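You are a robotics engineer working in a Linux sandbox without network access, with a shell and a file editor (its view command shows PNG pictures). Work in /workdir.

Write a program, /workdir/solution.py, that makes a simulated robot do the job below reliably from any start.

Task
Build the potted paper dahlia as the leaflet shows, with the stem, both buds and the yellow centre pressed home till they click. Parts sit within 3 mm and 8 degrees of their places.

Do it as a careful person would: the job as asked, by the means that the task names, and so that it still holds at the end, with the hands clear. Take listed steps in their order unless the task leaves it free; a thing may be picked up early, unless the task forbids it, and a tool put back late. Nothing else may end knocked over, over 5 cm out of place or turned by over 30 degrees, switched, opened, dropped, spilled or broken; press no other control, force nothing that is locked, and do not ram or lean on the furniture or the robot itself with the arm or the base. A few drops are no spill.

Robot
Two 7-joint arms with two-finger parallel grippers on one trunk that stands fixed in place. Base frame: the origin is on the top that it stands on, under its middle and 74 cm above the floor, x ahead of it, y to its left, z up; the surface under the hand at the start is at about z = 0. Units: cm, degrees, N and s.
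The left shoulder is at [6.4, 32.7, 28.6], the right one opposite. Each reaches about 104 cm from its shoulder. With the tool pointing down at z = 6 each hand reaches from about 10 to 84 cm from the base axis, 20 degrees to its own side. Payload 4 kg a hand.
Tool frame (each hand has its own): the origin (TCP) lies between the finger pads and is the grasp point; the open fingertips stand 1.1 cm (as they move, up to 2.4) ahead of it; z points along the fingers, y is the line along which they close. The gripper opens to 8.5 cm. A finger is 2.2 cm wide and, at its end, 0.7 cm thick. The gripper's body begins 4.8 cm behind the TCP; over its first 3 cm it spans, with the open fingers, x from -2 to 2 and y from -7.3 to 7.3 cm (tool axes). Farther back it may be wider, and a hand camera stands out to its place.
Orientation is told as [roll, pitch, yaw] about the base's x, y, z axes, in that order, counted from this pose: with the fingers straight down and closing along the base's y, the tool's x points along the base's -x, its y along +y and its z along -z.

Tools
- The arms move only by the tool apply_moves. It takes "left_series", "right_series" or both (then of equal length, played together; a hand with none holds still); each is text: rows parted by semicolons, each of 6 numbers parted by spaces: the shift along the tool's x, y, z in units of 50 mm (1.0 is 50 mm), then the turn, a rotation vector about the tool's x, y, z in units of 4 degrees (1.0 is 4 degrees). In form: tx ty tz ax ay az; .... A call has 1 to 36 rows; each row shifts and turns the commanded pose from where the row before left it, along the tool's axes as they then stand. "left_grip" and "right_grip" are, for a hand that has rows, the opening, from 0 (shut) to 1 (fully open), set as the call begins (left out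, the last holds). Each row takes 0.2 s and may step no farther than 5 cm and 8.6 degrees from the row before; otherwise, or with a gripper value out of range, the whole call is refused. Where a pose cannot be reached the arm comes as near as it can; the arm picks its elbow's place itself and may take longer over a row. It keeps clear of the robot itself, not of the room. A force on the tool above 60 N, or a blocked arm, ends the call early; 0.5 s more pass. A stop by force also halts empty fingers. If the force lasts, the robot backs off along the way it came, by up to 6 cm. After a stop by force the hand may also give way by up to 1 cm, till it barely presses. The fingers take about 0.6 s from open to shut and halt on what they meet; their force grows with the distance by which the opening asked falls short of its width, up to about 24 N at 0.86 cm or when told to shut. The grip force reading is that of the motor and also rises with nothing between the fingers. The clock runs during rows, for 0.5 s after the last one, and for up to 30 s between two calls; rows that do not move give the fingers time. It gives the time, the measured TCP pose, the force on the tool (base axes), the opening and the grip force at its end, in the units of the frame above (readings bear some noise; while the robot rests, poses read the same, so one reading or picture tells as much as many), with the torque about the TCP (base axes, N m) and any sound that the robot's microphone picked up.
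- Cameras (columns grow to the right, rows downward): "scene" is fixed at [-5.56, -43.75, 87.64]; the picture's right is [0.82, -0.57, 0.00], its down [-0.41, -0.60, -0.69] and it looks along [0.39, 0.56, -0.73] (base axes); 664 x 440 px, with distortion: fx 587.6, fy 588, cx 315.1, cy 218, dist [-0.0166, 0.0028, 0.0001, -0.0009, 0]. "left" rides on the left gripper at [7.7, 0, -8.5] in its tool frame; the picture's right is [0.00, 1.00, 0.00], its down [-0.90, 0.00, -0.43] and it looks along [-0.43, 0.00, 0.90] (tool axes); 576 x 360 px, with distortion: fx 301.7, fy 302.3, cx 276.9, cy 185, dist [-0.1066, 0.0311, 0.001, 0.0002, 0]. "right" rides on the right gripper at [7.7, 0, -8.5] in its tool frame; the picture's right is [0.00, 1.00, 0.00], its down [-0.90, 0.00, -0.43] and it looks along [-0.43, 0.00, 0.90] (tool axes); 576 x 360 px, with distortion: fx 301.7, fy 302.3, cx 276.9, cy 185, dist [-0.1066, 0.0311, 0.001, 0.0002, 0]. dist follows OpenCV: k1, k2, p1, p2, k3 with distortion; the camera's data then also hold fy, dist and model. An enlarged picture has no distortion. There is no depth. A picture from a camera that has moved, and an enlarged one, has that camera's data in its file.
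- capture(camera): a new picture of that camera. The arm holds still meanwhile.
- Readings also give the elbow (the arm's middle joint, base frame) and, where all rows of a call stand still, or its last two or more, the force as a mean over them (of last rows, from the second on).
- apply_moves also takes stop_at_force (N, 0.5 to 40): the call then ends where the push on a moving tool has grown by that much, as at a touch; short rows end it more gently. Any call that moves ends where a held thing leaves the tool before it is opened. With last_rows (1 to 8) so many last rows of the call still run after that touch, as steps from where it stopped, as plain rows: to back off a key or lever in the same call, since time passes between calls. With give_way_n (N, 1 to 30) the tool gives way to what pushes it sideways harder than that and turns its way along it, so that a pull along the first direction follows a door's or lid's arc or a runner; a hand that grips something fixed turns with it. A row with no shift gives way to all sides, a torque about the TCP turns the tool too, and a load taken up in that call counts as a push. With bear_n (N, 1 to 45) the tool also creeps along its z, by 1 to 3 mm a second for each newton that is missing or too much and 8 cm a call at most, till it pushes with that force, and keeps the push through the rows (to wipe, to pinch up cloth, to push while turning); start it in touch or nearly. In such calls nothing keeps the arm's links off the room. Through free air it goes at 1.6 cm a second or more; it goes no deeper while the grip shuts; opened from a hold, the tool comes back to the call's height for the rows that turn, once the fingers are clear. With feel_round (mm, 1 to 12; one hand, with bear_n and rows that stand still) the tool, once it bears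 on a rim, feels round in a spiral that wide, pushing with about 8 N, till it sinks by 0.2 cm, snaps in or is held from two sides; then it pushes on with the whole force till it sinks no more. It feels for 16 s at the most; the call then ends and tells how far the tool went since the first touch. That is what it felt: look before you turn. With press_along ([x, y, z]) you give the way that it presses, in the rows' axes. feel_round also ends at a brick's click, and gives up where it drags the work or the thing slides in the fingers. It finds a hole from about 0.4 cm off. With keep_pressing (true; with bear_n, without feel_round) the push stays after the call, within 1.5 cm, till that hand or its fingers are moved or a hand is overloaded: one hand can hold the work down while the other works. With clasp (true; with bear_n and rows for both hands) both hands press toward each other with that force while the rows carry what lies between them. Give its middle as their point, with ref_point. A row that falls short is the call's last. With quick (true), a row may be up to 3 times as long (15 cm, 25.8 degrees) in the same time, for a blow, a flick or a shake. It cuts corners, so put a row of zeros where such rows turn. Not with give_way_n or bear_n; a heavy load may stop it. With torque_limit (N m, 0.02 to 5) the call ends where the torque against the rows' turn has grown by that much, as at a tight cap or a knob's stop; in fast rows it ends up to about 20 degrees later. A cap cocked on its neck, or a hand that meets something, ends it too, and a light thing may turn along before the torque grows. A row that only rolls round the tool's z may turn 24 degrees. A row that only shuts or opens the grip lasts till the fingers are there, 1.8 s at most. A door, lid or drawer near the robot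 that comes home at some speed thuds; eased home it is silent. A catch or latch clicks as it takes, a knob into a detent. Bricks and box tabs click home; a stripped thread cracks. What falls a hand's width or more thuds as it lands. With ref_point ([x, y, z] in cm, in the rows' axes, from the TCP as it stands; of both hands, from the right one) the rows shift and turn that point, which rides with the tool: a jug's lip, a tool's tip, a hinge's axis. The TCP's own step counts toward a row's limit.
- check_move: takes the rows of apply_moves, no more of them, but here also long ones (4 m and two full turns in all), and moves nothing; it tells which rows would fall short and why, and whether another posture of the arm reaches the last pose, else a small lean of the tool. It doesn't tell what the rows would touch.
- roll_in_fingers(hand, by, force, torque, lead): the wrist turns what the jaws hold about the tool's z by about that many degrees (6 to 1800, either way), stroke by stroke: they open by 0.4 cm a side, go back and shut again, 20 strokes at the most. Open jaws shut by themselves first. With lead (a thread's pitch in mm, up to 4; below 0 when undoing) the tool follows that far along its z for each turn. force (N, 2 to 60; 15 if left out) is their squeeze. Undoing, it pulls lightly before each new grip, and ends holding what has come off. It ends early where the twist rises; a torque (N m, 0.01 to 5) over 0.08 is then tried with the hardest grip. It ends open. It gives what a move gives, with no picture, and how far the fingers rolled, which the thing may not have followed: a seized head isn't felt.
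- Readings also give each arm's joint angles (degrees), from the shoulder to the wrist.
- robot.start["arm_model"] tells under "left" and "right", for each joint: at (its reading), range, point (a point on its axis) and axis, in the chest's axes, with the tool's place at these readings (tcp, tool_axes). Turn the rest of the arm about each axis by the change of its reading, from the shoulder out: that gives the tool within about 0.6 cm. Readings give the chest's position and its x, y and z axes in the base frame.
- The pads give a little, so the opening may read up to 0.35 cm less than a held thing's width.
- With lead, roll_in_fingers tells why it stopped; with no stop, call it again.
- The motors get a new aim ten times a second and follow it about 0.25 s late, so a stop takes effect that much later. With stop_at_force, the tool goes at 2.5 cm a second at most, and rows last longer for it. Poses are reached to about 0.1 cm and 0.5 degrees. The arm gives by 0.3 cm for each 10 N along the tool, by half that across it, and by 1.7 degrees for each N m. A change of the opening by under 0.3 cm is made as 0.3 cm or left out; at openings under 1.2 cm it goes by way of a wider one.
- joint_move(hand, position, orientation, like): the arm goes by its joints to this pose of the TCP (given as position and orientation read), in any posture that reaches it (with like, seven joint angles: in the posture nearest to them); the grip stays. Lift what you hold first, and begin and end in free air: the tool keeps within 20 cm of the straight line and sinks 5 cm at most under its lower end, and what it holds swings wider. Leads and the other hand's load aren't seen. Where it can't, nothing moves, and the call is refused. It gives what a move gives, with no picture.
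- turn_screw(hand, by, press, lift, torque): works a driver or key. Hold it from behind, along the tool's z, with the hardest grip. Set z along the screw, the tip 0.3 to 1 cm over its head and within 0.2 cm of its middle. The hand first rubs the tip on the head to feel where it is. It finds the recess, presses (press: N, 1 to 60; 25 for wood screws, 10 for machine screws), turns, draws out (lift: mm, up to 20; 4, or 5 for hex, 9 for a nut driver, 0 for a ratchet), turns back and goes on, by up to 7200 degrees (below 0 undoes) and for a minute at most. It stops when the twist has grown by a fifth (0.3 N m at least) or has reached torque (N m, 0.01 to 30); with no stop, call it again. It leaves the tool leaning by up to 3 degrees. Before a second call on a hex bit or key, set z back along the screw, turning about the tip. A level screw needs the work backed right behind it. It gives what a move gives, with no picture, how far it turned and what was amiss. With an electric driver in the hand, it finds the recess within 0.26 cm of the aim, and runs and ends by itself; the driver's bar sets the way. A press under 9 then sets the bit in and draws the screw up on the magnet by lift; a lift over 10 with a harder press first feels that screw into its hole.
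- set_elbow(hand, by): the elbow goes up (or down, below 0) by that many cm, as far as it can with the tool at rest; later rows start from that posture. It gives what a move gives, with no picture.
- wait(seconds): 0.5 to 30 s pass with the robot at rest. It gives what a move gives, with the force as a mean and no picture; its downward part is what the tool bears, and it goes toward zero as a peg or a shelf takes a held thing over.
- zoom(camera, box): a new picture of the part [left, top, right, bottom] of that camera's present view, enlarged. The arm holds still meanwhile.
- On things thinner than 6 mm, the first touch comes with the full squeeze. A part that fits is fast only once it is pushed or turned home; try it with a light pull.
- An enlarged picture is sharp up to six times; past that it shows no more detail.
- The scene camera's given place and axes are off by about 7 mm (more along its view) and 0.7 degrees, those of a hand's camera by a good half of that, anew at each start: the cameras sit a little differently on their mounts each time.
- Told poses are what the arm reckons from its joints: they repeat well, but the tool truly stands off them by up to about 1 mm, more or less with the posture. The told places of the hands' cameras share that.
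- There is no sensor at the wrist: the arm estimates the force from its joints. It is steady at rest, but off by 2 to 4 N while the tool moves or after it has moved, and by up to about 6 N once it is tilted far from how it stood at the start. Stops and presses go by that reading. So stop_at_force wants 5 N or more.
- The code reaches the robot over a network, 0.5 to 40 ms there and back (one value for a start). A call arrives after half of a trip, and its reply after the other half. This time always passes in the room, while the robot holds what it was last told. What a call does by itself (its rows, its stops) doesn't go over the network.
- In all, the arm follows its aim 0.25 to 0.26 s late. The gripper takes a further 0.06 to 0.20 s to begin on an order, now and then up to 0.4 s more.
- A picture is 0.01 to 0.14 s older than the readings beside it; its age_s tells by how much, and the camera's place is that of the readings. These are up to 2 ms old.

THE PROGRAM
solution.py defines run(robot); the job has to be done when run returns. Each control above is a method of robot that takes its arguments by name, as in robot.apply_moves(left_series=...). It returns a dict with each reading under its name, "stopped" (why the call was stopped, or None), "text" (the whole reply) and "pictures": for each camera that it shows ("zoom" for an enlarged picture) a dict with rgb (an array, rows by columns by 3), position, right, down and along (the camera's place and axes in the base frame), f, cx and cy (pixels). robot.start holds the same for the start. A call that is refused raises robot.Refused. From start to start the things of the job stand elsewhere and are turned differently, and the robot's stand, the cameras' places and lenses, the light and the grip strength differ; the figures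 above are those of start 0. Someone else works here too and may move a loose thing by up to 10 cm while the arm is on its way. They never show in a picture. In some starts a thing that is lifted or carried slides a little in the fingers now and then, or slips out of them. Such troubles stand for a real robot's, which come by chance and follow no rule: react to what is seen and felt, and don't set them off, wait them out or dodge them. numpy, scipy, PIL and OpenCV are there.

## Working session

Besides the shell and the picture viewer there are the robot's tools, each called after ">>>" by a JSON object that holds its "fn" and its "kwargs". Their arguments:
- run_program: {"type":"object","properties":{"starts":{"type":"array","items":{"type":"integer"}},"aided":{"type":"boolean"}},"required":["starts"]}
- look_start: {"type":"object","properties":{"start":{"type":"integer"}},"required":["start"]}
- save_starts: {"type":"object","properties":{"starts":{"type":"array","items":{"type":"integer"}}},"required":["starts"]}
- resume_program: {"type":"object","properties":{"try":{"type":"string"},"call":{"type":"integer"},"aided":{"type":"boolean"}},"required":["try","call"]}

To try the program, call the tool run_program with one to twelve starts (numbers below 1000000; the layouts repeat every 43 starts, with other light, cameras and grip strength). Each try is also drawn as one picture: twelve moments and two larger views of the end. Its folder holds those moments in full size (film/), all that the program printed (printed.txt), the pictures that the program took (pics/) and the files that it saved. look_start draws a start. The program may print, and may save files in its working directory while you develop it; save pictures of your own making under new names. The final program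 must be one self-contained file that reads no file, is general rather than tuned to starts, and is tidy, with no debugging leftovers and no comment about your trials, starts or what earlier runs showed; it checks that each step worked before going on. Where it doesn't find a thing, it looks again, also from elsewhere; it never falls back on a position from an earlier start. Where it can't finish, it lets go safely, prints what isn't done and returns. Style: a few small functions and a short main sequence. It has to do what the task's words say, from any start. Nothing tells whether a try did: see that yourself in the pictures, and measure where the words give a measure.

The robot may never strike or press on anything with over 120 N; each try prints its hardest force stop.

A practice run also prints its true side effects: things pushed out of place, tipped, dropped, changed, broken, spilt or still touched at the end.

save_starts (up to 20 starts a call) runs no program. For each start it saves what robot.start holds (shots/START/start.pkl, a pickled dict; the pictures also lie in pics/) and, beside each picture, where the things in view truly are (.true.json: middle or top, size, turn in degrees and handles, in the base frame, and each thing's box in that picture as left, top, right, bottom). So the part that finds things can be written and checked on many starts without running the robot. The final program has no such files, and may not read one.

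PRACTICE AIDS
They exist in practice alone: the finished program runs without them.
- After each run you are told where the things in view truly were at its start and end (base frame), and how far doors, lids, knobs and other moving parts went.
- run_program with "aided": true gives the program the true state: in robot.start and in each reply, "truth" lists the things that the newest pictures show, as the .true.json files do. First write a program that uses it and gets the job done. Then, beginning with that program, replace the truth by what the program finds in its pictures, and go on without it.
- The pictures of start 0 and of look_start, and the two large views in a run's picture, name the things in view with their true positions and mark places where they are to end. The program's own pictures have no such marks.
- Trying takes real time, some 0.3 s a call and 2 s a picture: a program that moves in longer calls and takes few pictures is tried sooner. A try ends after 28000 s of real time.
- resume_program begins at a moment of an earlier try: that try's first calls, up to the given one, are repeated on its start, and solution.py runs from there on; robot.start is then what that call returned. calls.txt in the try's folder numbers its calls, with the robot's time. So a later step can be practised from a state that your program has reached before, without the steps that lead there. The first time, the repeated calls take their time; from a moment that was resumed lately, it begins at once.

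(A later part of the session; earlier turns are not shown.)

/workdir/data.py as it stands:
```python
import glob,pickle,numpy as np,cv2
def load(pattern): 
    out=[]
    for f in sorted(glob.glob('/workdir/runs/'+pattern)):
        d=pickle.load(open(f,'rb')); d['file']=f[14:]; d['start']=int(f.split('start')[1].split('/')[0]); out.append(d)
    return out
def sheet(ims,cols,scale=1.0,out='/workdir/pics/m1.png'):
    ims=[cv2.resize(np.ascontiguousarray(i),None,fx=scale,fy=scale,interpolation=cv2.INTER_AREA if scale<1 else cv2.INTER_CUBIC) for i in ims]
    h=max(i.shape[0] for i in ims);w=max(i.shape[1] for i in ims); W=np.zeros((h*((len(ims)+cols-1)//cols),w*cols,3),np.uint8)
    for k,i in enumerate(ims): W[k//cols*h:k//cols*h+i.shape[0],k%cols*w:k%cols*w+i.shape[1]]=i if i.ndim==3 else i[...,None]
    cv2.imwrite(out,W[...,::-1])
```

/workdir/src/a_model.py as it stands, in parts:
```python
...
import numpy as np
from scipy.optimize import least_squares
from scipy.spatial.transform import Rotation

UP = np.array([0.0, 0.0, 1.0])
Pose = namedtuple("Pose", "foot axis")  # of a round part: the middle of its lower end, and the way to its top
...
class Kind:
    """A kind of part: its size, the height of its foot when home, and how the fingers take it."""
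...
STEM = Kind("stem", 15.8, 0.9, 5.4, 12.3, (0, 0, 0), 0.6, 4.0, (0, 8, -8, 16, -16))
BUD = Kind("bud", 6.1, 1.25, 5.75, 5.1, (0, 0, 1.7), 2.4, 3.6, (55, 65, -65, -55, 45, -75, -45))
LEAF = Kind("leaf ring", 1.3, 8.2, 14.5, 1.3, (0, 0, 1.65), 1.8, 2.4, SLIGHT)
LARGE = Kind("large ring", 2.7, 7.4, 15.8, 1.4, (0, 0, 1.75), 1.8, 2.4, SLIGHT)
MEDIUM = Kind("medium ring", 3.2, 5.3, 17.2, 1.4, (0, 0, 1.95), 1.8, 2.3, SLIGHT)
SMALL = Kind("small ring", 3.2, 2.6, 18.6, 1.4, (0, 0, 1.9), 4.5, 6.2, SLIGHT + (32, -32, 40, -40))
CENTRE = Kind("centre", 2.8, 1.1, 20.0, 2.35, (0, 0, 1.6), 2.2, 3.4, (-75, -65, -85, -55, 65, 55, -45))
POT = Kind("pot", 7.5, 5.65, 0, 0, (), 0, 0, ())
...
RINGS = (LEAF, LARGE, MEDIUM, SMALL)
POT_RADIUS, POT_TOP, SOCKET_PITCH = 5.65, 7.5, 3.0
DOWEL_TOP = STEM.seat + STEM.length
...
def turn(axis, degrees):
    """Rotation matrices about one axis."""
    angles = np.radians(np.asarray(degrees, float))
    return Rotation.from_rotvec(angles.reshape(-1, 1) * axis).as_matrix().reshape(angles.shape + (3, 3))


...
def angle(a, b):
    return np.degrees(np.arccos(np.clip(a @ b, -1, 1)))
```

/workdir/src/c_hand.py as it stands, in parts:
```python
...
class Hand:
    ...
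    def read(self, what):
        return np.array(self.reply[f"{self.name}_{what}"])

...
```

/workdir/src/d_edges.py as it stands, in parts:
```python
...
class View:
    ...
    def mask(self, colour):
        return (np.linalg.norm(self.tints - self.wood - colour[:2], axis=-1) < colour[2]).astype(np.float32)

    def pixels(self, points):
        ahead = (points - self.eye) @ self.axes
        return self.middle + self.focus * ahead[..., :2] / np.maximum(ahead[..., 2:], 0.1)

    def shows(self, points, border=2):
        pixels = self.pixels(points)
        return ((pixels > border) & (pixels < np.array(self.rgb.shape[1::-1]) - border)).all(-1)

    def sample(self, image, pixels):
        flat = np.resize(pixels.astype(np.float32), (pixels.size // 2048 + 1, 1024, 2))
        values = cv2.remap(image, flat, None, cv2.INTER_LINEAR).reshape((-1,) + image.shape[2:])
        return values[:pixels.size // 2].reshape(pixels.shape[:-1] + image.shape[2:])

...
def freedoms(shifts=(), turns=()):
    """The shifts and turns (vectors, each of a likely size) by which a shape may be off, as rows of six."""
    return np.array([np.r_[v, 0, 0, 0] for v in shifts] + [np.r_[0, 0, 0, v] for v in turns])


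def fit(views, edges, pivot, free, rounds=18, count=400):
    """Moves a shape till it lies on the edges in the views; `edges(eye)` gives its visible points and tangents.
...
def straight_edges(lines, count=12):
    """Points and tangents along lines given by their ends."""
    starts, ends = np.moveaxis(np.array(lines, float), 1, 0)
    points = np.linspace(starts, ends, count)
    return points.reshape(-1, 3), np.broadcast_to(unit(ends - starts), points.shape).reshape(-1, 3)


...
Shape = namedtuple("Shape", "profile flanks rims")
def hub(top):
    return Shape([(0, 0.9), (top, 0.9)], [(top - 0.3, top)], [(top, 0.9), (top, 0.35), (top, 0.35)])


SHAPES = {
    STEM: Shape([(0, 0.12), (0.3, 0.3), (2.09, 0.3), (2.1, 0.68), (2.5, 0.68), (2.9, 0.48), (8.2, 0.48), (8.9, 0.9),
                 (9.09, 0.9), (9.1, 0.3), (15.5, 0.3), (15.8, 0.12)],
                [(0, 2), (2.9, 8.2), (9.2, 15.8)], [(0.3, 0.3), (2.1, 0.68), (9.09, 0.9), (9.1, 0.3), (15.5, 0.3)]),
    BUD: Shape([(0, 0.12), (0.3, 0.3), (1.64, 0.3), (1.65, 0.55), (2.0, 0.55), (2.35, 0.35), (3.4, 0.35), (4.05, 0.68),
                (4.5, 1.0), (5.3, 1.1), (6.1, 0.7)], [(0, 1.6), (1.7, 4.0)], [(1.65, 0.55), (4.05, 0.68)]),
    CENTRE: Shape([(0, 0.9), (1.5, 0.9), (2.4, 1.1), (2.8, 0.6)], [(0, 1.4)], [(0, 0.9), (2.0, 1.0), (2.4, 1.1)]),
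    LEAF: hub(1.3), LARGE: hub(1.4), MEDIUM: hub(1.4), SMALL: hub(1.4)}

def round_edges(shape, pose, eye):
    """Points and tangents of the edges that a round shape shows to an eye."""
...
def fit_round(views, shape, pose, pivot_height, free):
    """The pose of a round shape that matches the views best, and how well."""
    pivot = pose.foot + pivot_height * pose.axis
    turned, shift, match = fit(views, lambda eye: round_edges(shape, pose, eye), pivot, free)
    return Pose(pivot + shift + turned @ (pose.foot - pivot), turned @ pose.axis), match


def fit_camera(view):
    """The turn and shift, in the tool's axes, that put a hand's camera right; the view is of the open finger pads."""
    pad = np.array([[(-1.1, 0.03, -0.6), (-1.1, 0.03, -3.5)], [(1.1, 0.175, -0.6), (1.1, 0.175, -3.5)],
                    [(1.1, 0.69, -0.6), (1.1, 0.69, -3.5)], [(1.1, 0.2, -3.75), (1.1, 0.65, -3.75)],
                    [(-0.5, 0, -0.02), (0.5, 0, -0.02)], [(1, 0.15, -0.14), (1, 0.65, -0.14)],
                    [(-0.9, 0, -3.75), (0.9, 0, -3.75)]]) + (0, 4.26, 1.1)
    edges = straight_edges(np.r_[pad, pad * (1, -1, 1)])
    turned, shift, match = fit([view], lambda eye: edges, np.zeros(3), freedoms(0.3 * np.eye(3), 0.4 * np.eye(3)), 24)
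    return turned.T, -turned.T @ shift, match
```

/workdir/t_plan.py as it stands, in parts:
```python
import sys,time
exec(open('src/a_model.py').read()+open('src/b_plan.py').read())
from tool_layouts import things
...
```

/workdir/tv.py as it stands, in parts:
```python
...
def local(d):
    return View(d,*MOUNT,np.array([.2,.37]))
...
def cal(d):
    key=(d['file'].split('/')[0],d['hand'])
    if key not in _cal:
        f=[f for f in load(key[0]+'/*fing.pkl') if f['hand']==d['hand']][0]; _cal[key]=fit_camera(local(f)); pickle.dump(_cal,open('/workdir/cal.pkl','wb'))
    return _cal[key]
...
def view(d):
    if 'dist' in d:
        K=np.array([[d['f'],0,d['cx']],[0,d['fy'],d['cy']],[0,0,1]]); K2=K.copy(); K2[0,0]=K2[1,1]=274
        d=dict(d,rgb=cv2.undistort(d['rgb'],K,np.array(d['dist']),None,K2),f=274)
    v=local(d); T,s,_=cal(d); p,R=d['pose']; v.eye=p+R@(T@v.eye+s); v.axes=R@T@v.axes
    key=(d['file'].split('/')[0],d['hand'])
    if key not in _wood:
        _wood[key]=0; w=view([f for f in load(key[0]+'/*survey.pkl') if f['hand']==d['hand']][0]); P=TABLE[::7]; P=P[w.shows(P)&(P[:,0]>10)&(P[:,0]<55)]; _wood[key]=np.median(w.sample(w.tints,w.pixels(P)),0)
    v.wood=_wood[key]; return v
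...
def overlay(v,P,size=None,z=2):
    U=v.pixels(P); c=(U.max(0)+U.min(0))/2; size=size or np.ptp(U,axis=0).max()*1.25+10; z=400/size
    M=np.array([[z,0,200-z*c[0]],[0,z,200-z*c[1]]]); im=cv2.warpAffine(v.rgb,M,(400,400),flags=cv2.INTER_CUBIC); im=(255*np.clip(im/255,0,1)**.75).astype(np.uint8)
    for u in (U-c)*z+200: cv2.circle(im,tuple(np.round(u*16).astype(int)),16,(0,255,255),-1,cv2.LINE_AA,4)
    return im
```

View /workdir/pics/m1.png

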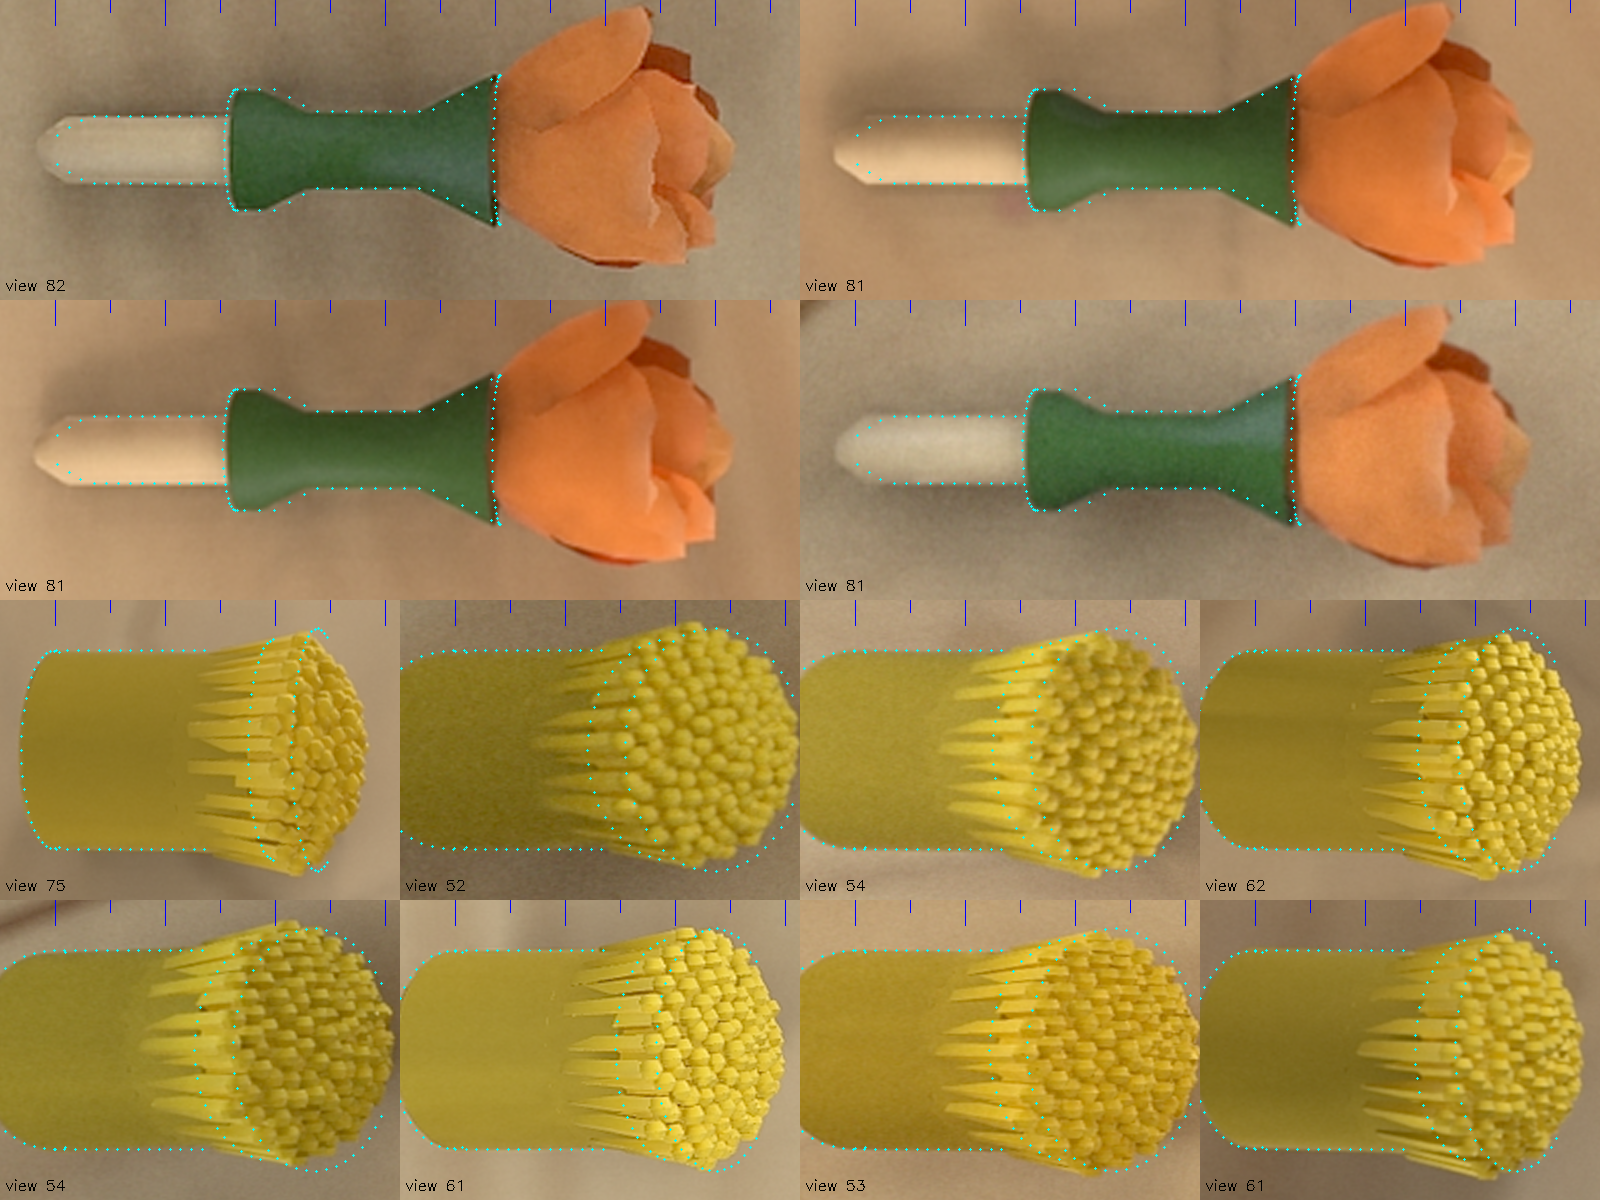

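```bash
cd /workdir && python3 - <<'EOF'
s=open('src/d_edges.py').read()
old=s[s.index('    BUD: Shape'):s.index('    LEAF: hub')]
s=s.replace(old,'''    BUD: Shape([(0, 0.08), (0.3, 0.3), (1.79, 0.3), (1.8, 0.55), (2.1, 0.55), (2.45, 0.35), (3.45, 0.35), (4.2, 0.68),
                (4.6, 1.0), (5.5, 1.1), (6.3, 0.5)], [(0, 1.8), (1.8, 4.2)], [(1.8, 0.55), (4.2, 0.68)]),
    CENTRE: Shape([(0, 0.9), (1.4, 0.9), (2.2, 1.1), (2.55, 0.7), (2.8, 0.1)], [(0, 1.4), (1.4, 2.8)],
                  [(0, 0.9), (2.2, 1.1)]),
''')
open('src/d_edges.py','w').write(s)
s=open('src/a_model.py').read()
s=s.replace('Kind("bud", 6.1, 1.25, 5.75, 5.1, (0, 0, 1.7), 2.4, 3.6, (55, 65, -65, -55, 45, -75, -45))','Kind("bud", 6.3, 1.25, 5.7, 5.25, (0, 0, 1.7), 2.4, 3.6, (-65, -55, -75, 55, 65, -45, 45))')
open('src/a_model.py','w').write(s)
EOF
cat > t_shape.py <<'EOF'
from tv import *
D=load('021*/*near.pkl'); ims=[]
for k in RINGS:
    n=0
    for d in D:
        if d['kind']!=k.name: continue
        v=view(d); p0=Pose(np.array(d['thing']['centre'])*[1,1,0],UP)
        p,q=fit_round([v],SHAPES[k],p0,1,freedoms([.25*X,.25*Y]))
        ims.append(overlay(v,round_edges(SHAPES[k],p,v.eye)[0])); n+=1
        if n==3: break
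sheet(ims,4)
EOF
python3 t_shape.py
```

```text
(no output)
```

View /workdir/pics/m1.png

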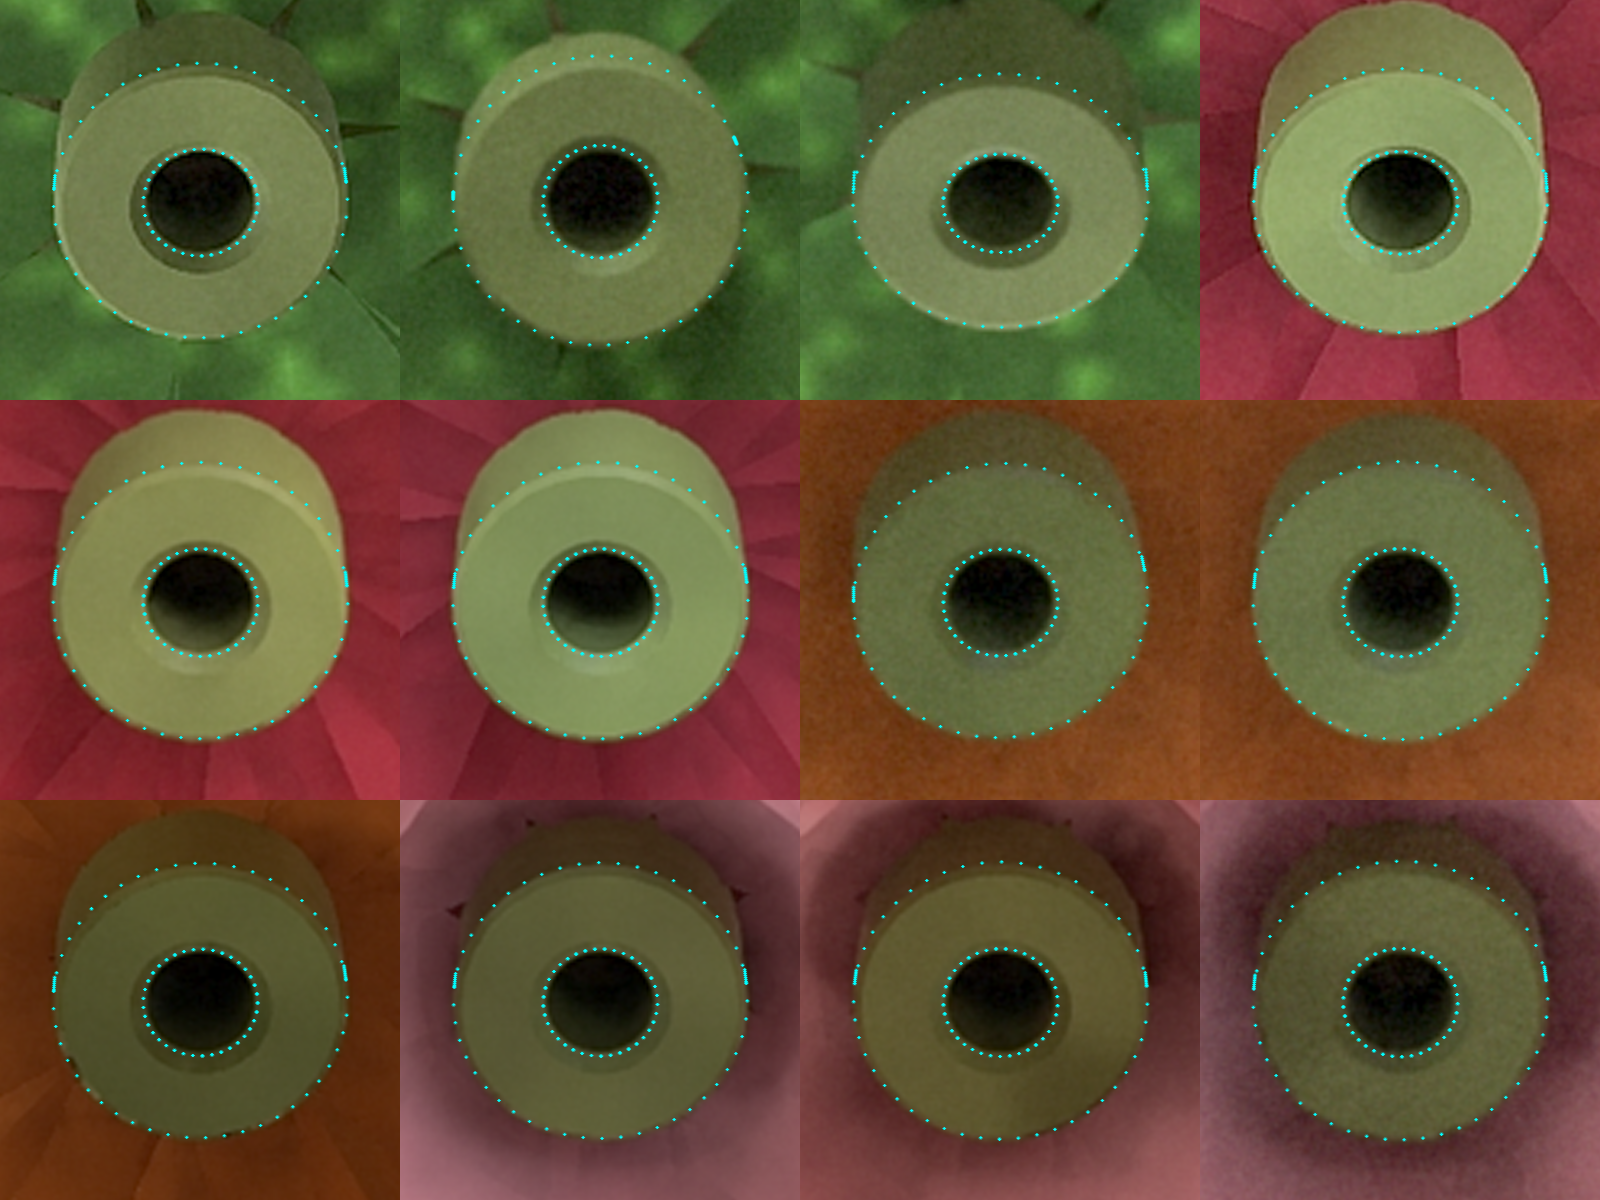

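```bash
cd /workdir && python3 - <<'EOF'
s=open('src/d_edges.py').read()
s=s.replace('''    return Shape([(0, 0.9), (top, 0.9)], [(top - 0.3, top)], [(top, 0.9), (top, 0.35), (top, 0.35)])
''','''    return Shape([(0, 0.9), (top, 0.9)], [(top - 0.4, top)], [(top, 0.9), (top, 0.325), (top, 0.325)])


def dowel(seat):
    """What stands out of the stack of hubs, with the heights counted from the table."""
    return Shape([(0, 0.9), (seat - 0.09, 0.9), (seat - 0.08, 0.3), (DOWEL_TOP - 0.3, 0.3), (DOWEL_TOP, 0.1)],
                 [(seat, DOWEL_TOP)], [(seat - 0.09, 0.9), (DOWEL_TOP - 0.3, 0.3)])
''')
s=s.replace("LEAF: hub(1.3), LARGE: hub(1.4), MEDIUM: hub(1.4), SMALL: hub(1.4)}","LEAF: hub(1.21), LARGE: hub(1.31), MEDIUM: hub(1.31), SMALL: hub(1.31)}")
s=s.replace('''def fit_camera''','''def level_circles(middles, radius, count=24):
    spokes = turn(UP, np.linspace(0, 360, count, endpoint=False)) @ X
    return np.concatenate([m + radius * spokes for m in middles]), np.tile(np.cross(UP, spokes), (len(middles), 1))


def fit_pot(view, middle, row, slack, swivel):
    """The pot's middle on the table, the direction of its row of sockets, and how well they match the view."""
    sockets = middle + POT.length * UP + np.outer([0, -1, 1], row) * SOCKET_PITCH
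    circles = level_circles(sockets, 0.33), level_circles(sockets, 0.62), level_circles(sockets[:1], 5.15, 40)
    edges = [np.concatenate(part) for part in zip(*circles)]
    turned, shift, match = fit([view], lambda eye: edges, sockets[0], freedoms([slack * X, slack * Y], [swivel * UP]))
    return middle + shift, turned @ row, match


def fit_block(view, middle):
    """The direction of the drilled block, from the outline of its top and its spare holes."""
    top = middle * (1, 1, 0) + 2.8 * UP
    corners = top + np.array([(9.2, 2.2, 0), (-9.2, 2.2, 0), (-9.2, -2.2, 0), (9.2, -2.2, 0)])
    parts = straight_edges(np.stack([corners, np.roll(corners, 1, 0)], 1)), level_circles([top + 7 * X, top - 7 * X], 0.36, 12)
    edges = [np.concatenate(part) for part in zip(*parts)]
    return fit([view], lambda eye: edges, top, freedoms([0.05 * X, 0.05 * Y], [70 * UP]))[0] @ X


def fit_camera''')
s=s.replace('''    """The turn and shift, in the tool's axes, that put a hand's camera right; the view is of the open finger pads."""''','''    """The true place and axes of a hand's camera, from its view of the open finger pads; all in the tool's axes."""''')
s=s.replace("    return turned.T, -turned.T @ shift, match","    return (turned.T @ (view.eye - shift), turned.T @ view.axes), match")
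open('src/d_edges.py','w').write(s.rstrip()+'\n\n\n')
s=open('src/a_model.py').read()
s=s.replace("POT_RADIUS, POT_TOP, SOCKET_PITCH = 5.65, 7.5, 3.0","SOCKET_PITCH = 3.0").replace("from scipy.optimize import least_squares\n","")
open('src/a_model.py','w').write(s)
EOF
cat > src/e_find.py <<'EOF'
# ---------------------------------------------------------------- finding things by their colours

# A colour is a patch in the plane of the logarithms of red/green and green/blue, counted from the wood's: x, y, radius.
WOOD, PALE, PAPER = (-0.01, -0.02, 0.17), (-0.06, -0.12, 0.27), (-0.19, -0.32, 0.16)
RED, ORANGE, PINK, YELLOW = (1.15, -0.6, 0.5), (0.6, 0.55, 0.4), (0.32, -0.39, 0.24), (0.03, 1.2, 0.55)
LEAFY, MOSS, GREEN, CLAY = (-0.7, 0.58, 0.22), (-0.34, 0.13, 0.14), (-0.58, 0.35, 0.45), (0.22, -0.04, 0.14)

# A mark is a colour, the stretch of a part's axis and the level radii round that where it shows, and its least share.
MARKS = {
    POT: [(MOSS, (7.4, 7.4), (2, 4.9), 1), (CLAY, (7.5, 7.5), (5.4, 5.4), 0.8), (WOOD, (3, 3), (8, 9), 0.5)],
    LEAF: [(LEAFY, (0.7, 0.7), (1.5, 5), 1), (MOSS, (1.3, 1.3), (0.5, 0.7), 0.3), (WOOD, (0, 0), (8.5, 9), 0.5)],
    LARGE: [(RED, (1.2, 1.2), (1.5, 6), 1), (GREEN, (1.4, 1.4), (0.4, 0.7), 0.6), (WOOD, (1, 1), (8, 9), 0.5)],
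    MEDIUM: [(ORANGE, (1.4, 1.4), (1.5, 4.5), 1), (GREEN, (1.4, 1.4), (0.4, 0.7), 0.6), (WOOD, (1, 1), (6, 7), 0.5)],
    SMALL: [(PINK, (1.5, 2.4), (1.4, 2.2), 1), (WOOD, (1.6, 1.6), (3.2, 3.6), 0.7)],
    BUD: [(ORANGE, (5.3, 5.3), (0.2, 0.8), 1), (WOOD, (0, 4), (2, 2.5), 0.6), (GREEN, (2.2, 4), (0, 0.1), 1)],
    CENTRE: [(YELLOW, (1.4, 1.4), (0.3, 0.9), 1), (WOOD, (1.4, 1.4), (2.1, 2.5), 0.7)],
    STEM: [(GREEN, (2.4, 9), (0, 0.2), 1), (PALE, (12.5, 15.5), (0, 0), 0.8), (PALE, (-3, 0), (0, 0), 0.4),
           (PALE, (2, 9), (1.7, 1.7), 0.8), (PALE, (4, 7), (3, 4), 0.8)]}
# How parts rest on the table, if not upright on it: the height of the foot and the tilt of the axis.
RESTS = {STEM: [(0.7, 0)], BUD: [(0.2, 79)], CENTRE: [(0.9, 84)]}
TABLE = np.stack(np.meshgrid(np.arange(-24, 76, 0.4), np.arange(-72, 72, 0.4), 0), -1).reshape(-1, 3)
SPIRAL = turn(UP, 137.5 * np.arange(24)) @ X


def placements(views, marks, places, yaws):
    """The scores, places and yaws at which the colours in the views agree with marks (colour, points, least share)."""
    places, yaws = np.repeat(places, len(yaws), 0), np.tile(yaws, len(places))
    scores = np.ones(len(places))
    for colour, points, least in marks:
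        points = places[:, None] + points @ turn(UP, yaws).swapaxes(1, 2)
        shown = [view.shows(points) for view in views]
        hits = sum((view.sample(view.mask(colour), view.pixels(points)) * s).mean(1) for view, s in zip(views, shown))
        seen = sum(s.mean(1) for s in shown)
        share = hits / np.maximum(seen, 0.6)
        scores = scores * np.minimum(share / least, 1 + share / 20)
        scores, places, yaws = (values[scores > 0.4] for values in (scores, places, yaws))
    return scores, places, yaws


def sightings(view, kind):
    """The rough pose of each thing in a view that has the colours of this kind of part, the likeliest first."""
    found = []
    for height, tilt in RESTS.get(kind, [(0, 0)]):
        axis = turn(Y, tilt) @ UP
        key = np.mean(MARKS[kind][0][1]) * axis
        marks = [(colour, np.outer(np.linspace(*along, 24), axis) + np.linspace(*radii, 24)[:, None] * SPIRAL - key, least)
                 for colour, along, radii, least in MARKS[kind]]
        places = placements([view], [(marks[0][0], marks[0][1][::8], 1)], TABLE + (height + key[2]) * UP, [0])[1]
        places = placements([view], marks[:2], places, [0])[1] if kind is BUD else places
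        scores, places, yaws = placements([view], marks, places, np.arange(0, 360, 10 if tilt else 360))
        while scores.any():
            best = scores.argmax()
            near = np.linalg.norm(places - places[best], axis=1) < 2.5
            middle, turned = places[near & (scores > 0.9 * scores[best])].mean(0), turn(UP, yaws[best])
            found.append((scores[best], Pose(middle - turned @ key, turned @ axis)))
            scores[near] = 0
    return [pose for score, pose in sorted(found, key=lambda sighting: -sighting[0])]


def find_leaflet(views):
    """The leaflet as posts, from where its white sheet meets the wood."""
    edge, face = np.outer(np.linspace(-20.5, 20.5, 24), Y), np.array([0.45, 0, 0.89])
    ends = np.outer(np.tile([-1, 1], 6), Y)
    rim = placements(views, [(PAPER, 0 * SPIRAL[:1], 1), (WOOD, 1.5 * SPIRAL[:12], 0.7)], TABLE[::3], [0])[1]
    marks = [(WOOD, edge - 0.6 * X, 0.9), (PAPER, edge + 0.5 * face, 1), (PAPER, edge + 9 * face, 0.5),
             (WOOD, 22 * ends, 0.8), (PAPER, 20.4 * ends + np.outer(np.linspace(1, 6, 12), face), 0.8)]
    scores, places, yaws = placements(views, marks, rim, np.arange(0, 360, 2))
    return leaflet_posts(places[scores.argmax()], turn(UP, yaws[scores.argmax()]) @ X) if len(scores) else []


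EOF
python3 - <<'EOF'
s=open('/workdir/tv.py').read()
s=s.replace("v=local(d); T,s,_=cal(d); p,R=d['pose']; v.eye=p+R@(T@v.eye+s); v.axes=R@T@v.axes","v=local(d); (e,A),_=cal(d); p,R=d['pose']; v.eye=p+R@e; v.axes=R@A")
open('/workdir/tv.py','w').write(s)
EOF
rm cal.pkl; cat > t_lf.py <<'EOF'
from tv import *
import time
D=load('02[12]*/*survey.pkl'); by={}
for d in D: by.setdefault(d['file'].split('/')[0],[]).append(d)
leaflet_posts=lambda m,b:(m,b)
for run,ds in by.items():
    T={t['name']:t for d in ds for t in d['truth']}; V=[view(d) for d in ds]; t0=time.time(); r=find_leaflet(V); s=''
    t=T.get('leaflet')
    if t and r: b=turn(UP,t['yaw']+90)@X; e=r[0]-(np.array(t['centre'])-9.65*b); s+='leaflet off %.1f along %.1f ang %.1f'%(e@b,e@np.cross(UP,b),angle(b,r[1]))
    else: s+=f'leaflet truth {t and t["centre"]} found {r}'
    s+=' %.1fs'%(time.time()-t0)
    t=T['dahlia stem']; c=np.array(t['centre'])*[1,1,0]
    for v in V:
        for p in sightings(v,STEM):
            if np.linalg.norm(p.foot[:2]-c[:2])<2: a=angle(fit_block(v,c),turn(UP,T['drilled block']['yaw'] if 'drilled block' in T else 0)@X); s+=' | stem %.1f block %.0f'%(np.linalg.norm(p.foot[:2]-c[:2]),min(a,180-a))
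    t=T['plaster-filled pot']; c=np.array(t['centre'])*[1,1,0]
    for v in V:
        for p in sightings(v,POT):
            m,row,q=fit_pot(v,p.foot,X,.3,70); a=angle(row,turn(UP,t['yaw'])@X); s+=' | pot %.1f %.0f q%.2f'%(np.linalg.norm(m-c),min(a,180-a),q)
    print(run[4:],s)
EOF
python3 t_lf.py
```

```text
start1 leaflet truth None found [(np.float64(59.50789345392457), np.float64(-14.650757469041501), 1.8, 0, 2.6), (np.float64(59.60660917316878), np.float64(-11.823909129758917), 1.8, 0, 2.6), (np.float64(59.705324892412996), np.float64(-8.99706079047633), 1.8, 0, 2.6), (np.float64(59.804040611657214), np.float64(-6.170212451193745), 1.8, 0, 2.6), (np.float64(59.90275633090143), np.float64(-3.3433641119111606), 1.8, 0, 2.6), (np.float64(60.001472050145644), np.float64(-0.5165157726285738), 1.8, 0, 2.6), (np.float64(60.10018776938986), np.float64(2.3103325666540098), 1.8, 0, 2.6), (np.float64(60.19890348863408), np.float64(5.137180905936596), 1.8, 0, 2.6), (np.float64(60.2976192078783), np.float64(7.964029245219182), 1.8, 0, 2.6), (np.float64(60.39633492712252), np.float64(10.790877584501768), 1.8, 0, 2.6), (np.float64(60.49505064636673), np.float64(13.617725923784354), 1.8, 0, 2.6), (np.float64(60.593766365610946), np.float64(16.44457426306694), 1.8, 0, 2.6), (np.float64(60.692482084855165), np.float64(19.27142260234952), 1.8, 0, 2.6), (np.float64(60.79119780409938), np.float64(22.09827094163211), 1.8, 0, 2.6), (np.float64(60.889913523343594), np.float64(24.925119280914693), 1.8, 0, 2.6), (np.float64(61.70655327336657), np.float64(-14.727536361787003), 1.8, 0, 7), (np.float64(61.805268992610785), np.float64(-11.900688022504418), 1.8, 0, 7), (np.float64(61.903984711855), np.float64(-9.07383968322183), 1.8, 0, 7), (np.float64(62.00270043109922), np.float64(-6.246991343939247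), 1.8, 0, 7), (np.float64(62.10141615034344), np.float64(-3.4201430046566625), 1.8, 0, 7), (np.float64(62.20013186958765), np.float64(-0.5932946653740756), 1.8, 0, 7), (np.float64(62.29884758883187), np.float64(2.2335536739085082), 1.8, 0, 7), (np.float64(62.39756330807609), np.float64(5.060402013191093), 1.8, 0, 7), (np.float64(62.496279027320305), np.float64(7.8872503524736794), 1.8, 0, 7), (np.float64(62.594994746564524), np.float64(10.714098691756266), 1.8, 0, 7), (np.float64(62.693710465808735), np.float64(13.540947031038852), 1.8, 0, 7), (np.float64(62.79242618505295), np.float64(16.36779537032144), 1.8, 0, 7), (np.float64(62.89114190429717), np.float64(19.19464370960402), 1.8, 0, 7), (np.float64(62.98985762354139), np.float64(22.021492048886607), 1.8, 0, 7), (np.float64(63.0885733427856), np.float64(24.84834038816919), 1.8, 0, 7), (np.float64(64.20503034091432), np.float64(-14.814785103543255), 1.8, 0, 12.0), (np.float64(64.30374606015853), np.float64(-11.98793676426067), 1.8, 0, 12.0), (np.float64(64.40246177940274), np.float64(-9.161088424978082), 1.8, 0, 12.0), (np.float64(64.50117749864697), np.float64(-6.334240085695499), 1.8, 0, 12.0), (np.float64(64.59989321789118), np.float64(-3.5073917464129147), 1.8, 0, 12.0), (np.float64(64.69860893713539), np.float64(-0.6805434071303277), 1.8, 0, 12.0), (np.float64(64.79732465637962), np.float64(2.146304932152256), 1.8, 0, 12.0), (np.float64(64.89604037562383), np.float64(4.973153271434842), 1.8, 0, 12.0), (np.float64(64.99475609486805), np.float64(7.800001610717428), 1.8, 0, 12.0), (np.float64(65.09347181411226), np.float64(10.626849950000015), 1.8, 0, 12.0), (np.float64(65.19218753335647), np.float64(13.4536982892826), 1.8, 0, 12.0), (np.float64(65.2909032526007), np.float64(16.280546628565187), 1.8, 0, 12.0), (np.float64(65.38961897184491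), np.float64(19.107394967847767), 1.8, 0, 12.0), (np.float64(65.48833469108914), np.float64(21.934243307130355), 1.8, 0, 12.0), (np.float64(65.58705041033335), np.float64(24.76109164641294), 1.8, 0, 12.0), (np.float64(66.70350740846206), np.float64(-14.902033845299508), 1.8, 0, 17), (np.float64(66.80222312770627), np.float64(-12.075185506016924), 1.8, 0, 17), (np.float64(66.90093884695048), np.float64(-9.248337166734336), 1.8, 0, 17), (np.float64(66.9996545661947), np.float64(-6.421488827451751), 1.8, 0, 17), (np.float64(67.09837028543892), np.float64(-3.5946404881691665), 1.8, 0, 17), (np.float64(67.19708600468313), np.float64(-0.7677921488865798), 1.8, 0, 17), (np.float64(67.29580172392735), np.float64(2.059056190396004), 1.8, 0, 17), (np.float64(67.39451744317157), np.float64(4.88590452967859), 1.8, 0, 17), (np.float64(67.49323316241579), np.float64(7.712752868961176), 1.8, 0, 17), (np.float64(67.59194888166), np.float64(10.539601208243761), 1.8, 0, 17), (np.float64(67.69066460090421), np.float64(13.366449547526347), 1.8, 0, 17), (np.float64(67.78938032014844), np.float64(16.193297886808935), 1.8, 0, 17), (np.float64(67.88809603939265), np.float64(19.020146226091516), 1.8, 0, 17), (np.float64(67.98681175863688), np.float64(21.846994565374104), 1.8, 0, 17), (np.float64(68.08552747788109), np.float64(24.673842904656688), 1.8, 0, 17), (np.float64(69.2019844760098), np.float64(-14.98928258705576), 1.8, 0, 22.0), (np.float64(69.30070019525401), np.float64(-12.162434247773175), 1.8, 0, 22.0), (np.float64(69.39941591449822), np.float64(-9.335585908490588), 1.8, 0, 22.0), (np.float64(69.49813163374245), np.float64(-6.508737569208003), 1.8, 0, 22.0), (np.float64(69.59684735298666), np.float64(-3.6818892299254187), 1.8, 0, 22.0), (np.float64(69.69556307223087), np.float64(-0.8550408906428318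), 1.8, 0, 22.0), (np.float64(69.7942787914751), np.float64(1.971807448639752), 1.8, 0, 22.0), (np.float64(69.8929945107193), np.float64(4.798655787922337), 1.8, 0, 22.0), (np.float64(69.99171022996353), np.float64(7.625504127204923), 1.8, 0, 22.0), (np.float64(70.09042594920774), np.float64(10.45235246648751), 1.8, 0, 22.0), (np.float64(70.18914166845195), np.float64(13.279200805770095), 1.8, 0, 22.0), (np.float64(70.28785738769618), np.float64(16.106049145052683), 1.8, 0, 22.0), (np.float64(70.38657310694039), np.float64(18.932897484335264), 1.8, 0, 22.0), (np.float64(70.48528882618461), np.float64(21.759745823617852), 1.8, 0, 22.0), (np.float64(70.58400454542883), np.float64(24.586594162900436), 1.8, 0, 22.0), (np.float64(71.70046154355754), np.float64(-15.076531328812012), 1.8, 0, 26.5), (np.float64(71.79917726280175), np.float64(-12.249682989529427), 1.8, 0, 26.5), (np.float64(71.89789298204596), np.float64(-9.42283465024684), 1.8, 0, 26.5), (np.float64(71.99660870129019), np.float64(-6.595986310964255), 1.8, 0, 26.5), (np.float64(72.0953244205344), np.float64(-3.769137971681671), 1.8, 0, 26.5), (np.float64(72.19404013977861), np.float64(-0.9422896323990839), 1.8, 0, 26.5), (np.float64(72.29275585902283), np.float64(1.8845587068835), 1.8, 0, 26.5), (np.float64(72.39147157826704), np.float64(4.7114070461660855), 1.8, 0, 26.5), (np.float64(72.49018729751127), np.float64(7.538255385448672), 1.8, 0, 26.5), (np.float64(72.58890301675548), np.float64(10.365103724731258), 1.8, 0, 26.5), (np.float64(72.68761873599969), np.float64(13.191952064013844), 1.8, 0, 26.5), (np.float64(72.78633445524392), np.float64(16.01880040329643), 1.8, 0, 26.5), (np.float64(72.88505017448813), np.float64(18.84564874257901), 1.8, 0, 26.5), (np.float64(72.98376589373235), np.float64(21.6724970818616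), 1.8, 0, 26.5), (np.float64(73.08248161297657), np.float64(24.499345421144184), 1.8, 0, 26.5)] 4.2s | stem 0.6 block 0 | pot 0.3 56 q0.29 | pot 0.1 0 q0.61Traceback (most recent call last):
  File "/workdir/t_lf.py", line 9, in <module>
    if t and r: b=turn(UP,t['yaw']+90)@X; e=r[0]-(np.array(t['centre'])-9.65*b); s+='leaflet off %.1f along %.1f ang %.1f'%(e@b,e@np.cross(UP,b),angle(b,r[1]))
                                            ~~~~^^~~~~~~~~~~~~~~~~~~~~~~~~~~~~~
ValueError: operands could not be broadcast together with shapes (5,) (3,) 
```

```bash
cd /workdir && sed -i 's/^leaflet_posts=lambda/import tv; tv.leaflet_posts=lambda/; s/found {r}/found {r and r[0].round()}/' t_lf.py && python3 t_lf.py 2>&1 | cut -c1-200
```

```text
start1 leaflet truth None found [58.  5.  0.] 4.2s | stem 0.6 block 0 | pot 0.3 56 q0.29 | pot 0.1 0 q0.61
start10 leaflet off 0.5 along 0.5 ang 0.0 4.1s | pot 0.3 0 q0.53
start2 leaflet off 0.3 along 0.1 ang 1.0 4.0s | stem 0.4 block 1 | pot 0.3 1 q0.56
start20 leaflet truth None found [59.  1.  0.] 3.6s | stem 0.2 block 0 | stem 0.6 block 1 | pot 0.0 1 q0.62 | pot 0.1 0 q0.47
start22 leaflet truth None found [60.  3.  0.] 3.5s | stem 0.5 block 0 | pot 0.3 0 q0.60 | pot 0.1 0 q0.59
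start26 leaflet off 0.1 along 0.5 ang 0.0 3.9s | pot 0.3 1 q0.60
start3 leaflet truth None found [ 57. -21.   0.] 3.6s | stem 0.8 block 1 | stem 0.6 block 0 | stem 1.7 block 0 | pot 0.1 1 q0.53
start36 leaflet truth None found [57.  4.  0.] 3.6s | pot 0.3 0 q0.59 | pot 0.1 0 q0.61
start37 leaflet off 0.5 along -0.5 ang 1.0 3.8s | stem 0.4 block 74 | pot 0.2 0 q0.63
start41 leaflet truth None found [57.  9.  0.] 3.4s | stem 0.5 block 0 | pot 0.1 21 q0.32
start5 leaflet truth None found [55.  4.  0.] 3.4s | stem 0.3 block 80 | stem 0.5 block 14 | pot 0.5 1 q0.58
start7 leaflet truth None found [57.  2.  0.] 3.8s | stem 0.7 block 0 | pot 0.2 1 q0.57 | pot 0.2 1 q0.61
start43 leaflet truth None found [59. 19.  0.] 2.8s | pot 0.2 0 q0.55
start44 leaflet truth None found [58.  5.  0.] 3.1s | stem 0.3 block 0 | pot 0.3 1 q0.37 | pot 0.5 0 q0.63
start45 leaflet off 0.3 along 0.1 ang 1.0 3.2s | stem 0.2 block 0 | pot 0.3 1 q0.57
start46 leaflet truth None found [ 58. -20.   0.] 3.2s | stem 0.8 block 1 | stem 0.4 block 0 | pot 0.1 0 q0.61
start47 leaflet truth None found [57. -4.  0.] 3.0s | stem 0.4 block 0 | pot 0.2 1 q0.58
start48 leaflet truth None found [55. 14.  0.] 2.7s | stem 0.3 block 15 | stem 0.4 block 15 | pot 0.5 0 q0.59
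start49 leaflet truth None found [56. -0.  0.] 3.5s | stem 1.6 block 88 | pot 0.3 0 q0.58 | pot 0.3 0 q0.64
start50 leaflet truth None found [57.  2.  0.] 3.0s | stem 0.5 block 2 | pot 0.2 1 q0.63 | pot 0.1 0 q0.64
start51 leaflet truth None found [59.  6.  0.] 3.3s | stem 0.4 block 38 | stem 0.7 block 41 | pot 0.2 1 q0.63
start52 leaflet truth None found [60. 11.  0.] 2.5s | pot 0.6 1 q0.50
start53 leaflet off 0.5 along 0.5 ang 0.0 2.9s | pot 0.5 1 q0.63
start54 leaflet off 0.5 along 0.4 ang 1.0 2.8s | stem 0.7 block 0 | pot 0.2 0 q0.64
```

```bash
cd /workdir && cat > t_st.py <<'EOF'
from tv import *
ims=[]
for run in ('021_start10','021_start26','021_start36','022_start43','022_start52','022_start53'):
    ds=load(run+'/*survey.pkl'); T={t['name']:t for d in ds for t in d['truth']}; c=np.array(T['dahlia stem']['centre'])*[1,1,0]+.7*UP
    v=view(ds[2]); out=[];P=[]
    for colour,along,radii,least in MARKS[STEM]:
        pts=c+np.outer(np.linspace(*along,24),UP)+np.linspace(*radii,24)[:,None]*SPIRAL; out.append(round(float(v.sample(v.mask(colour),v.pixels(pts)).mean()),2)); P.append(pts)
    print(run,out, (v.sample(v.tints,v.pixels(P[0][::3]))-v.wood).round(1).tolist()); ims.append(overlay(v,np.concatenate(P[:3]),size=60))
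ims+=[cv2.resize(d['rgb'],(400,250)) for d in load('022_start48/*survey.pkl')[::2]]
sheet(ims,4)
EOF
python3 t_st.py | sed 's/000000[0-9]*//g; s/99999[0-9]*/9/g'
```

```text
021_start10 [0.95, 1.0, 0.0, 0.46, 0.75] [[-0.5, 0.4], [-0.5, 0.4], [-0.4, 0.4], [-0.3, 0.3], [-0.3, 0.3], [-0.4, 0.3], [-0.4, 0.4], [-0.3, 0.2]]
021_start26 [0.82, 1.0, 0.03, 0.42, 0.72] [[-0.4, 0.4], [-0.4, 0.3], [-0.4, 0.3], [-0.5, 0.3], [-0.5, 0.4], [-0.3, 0.2], [-0.1, 0.1], [-0.1, 0.1]]
021_start36 [0.87, 1.0, 0.09, 0.59, 0.66] [[-0.5, 0.3], [-0.5, 0.4], [-0.5, 0.4], [-0.5, 0.4], [-0.5, 0.4], [-0.5, 0.4], [-0.5, 0.4], [-0.2, 0.2]]
022_start43 [0.86, 1.0, 0.0, 0.47, 0.6] [[-0.5, 0.4], [-0.5, 0.5], [-0.4, 0.5], [-0.4, 0.4], [-0.3, 0.4], [-0.5, 0.4], [-0.2, 0.2], [-0.0, -0.0]]
022_start52 [0.89, 1.0, 0.0, 0.63, 0.71] [[-0.5, 0.3], [-0.4, 0.3], [-0.4, 0.3], [-0.4, 0.4], [-0.4, 0.4], [-0.5, 0.4], [-0.3, 0.3], [-0.2, 0.1]]
022_start53 [0.84, 1.0, 0.0, 0.31, 0.56] [[-0.5, 0.3], [-0.4, 0.3], [-0.4, 0.4], [-0.3, 0.3], [-0.3, 0.3], [-0.4, 0.4], [-0.2, 0.2], [-0.1, 0.0]]
```

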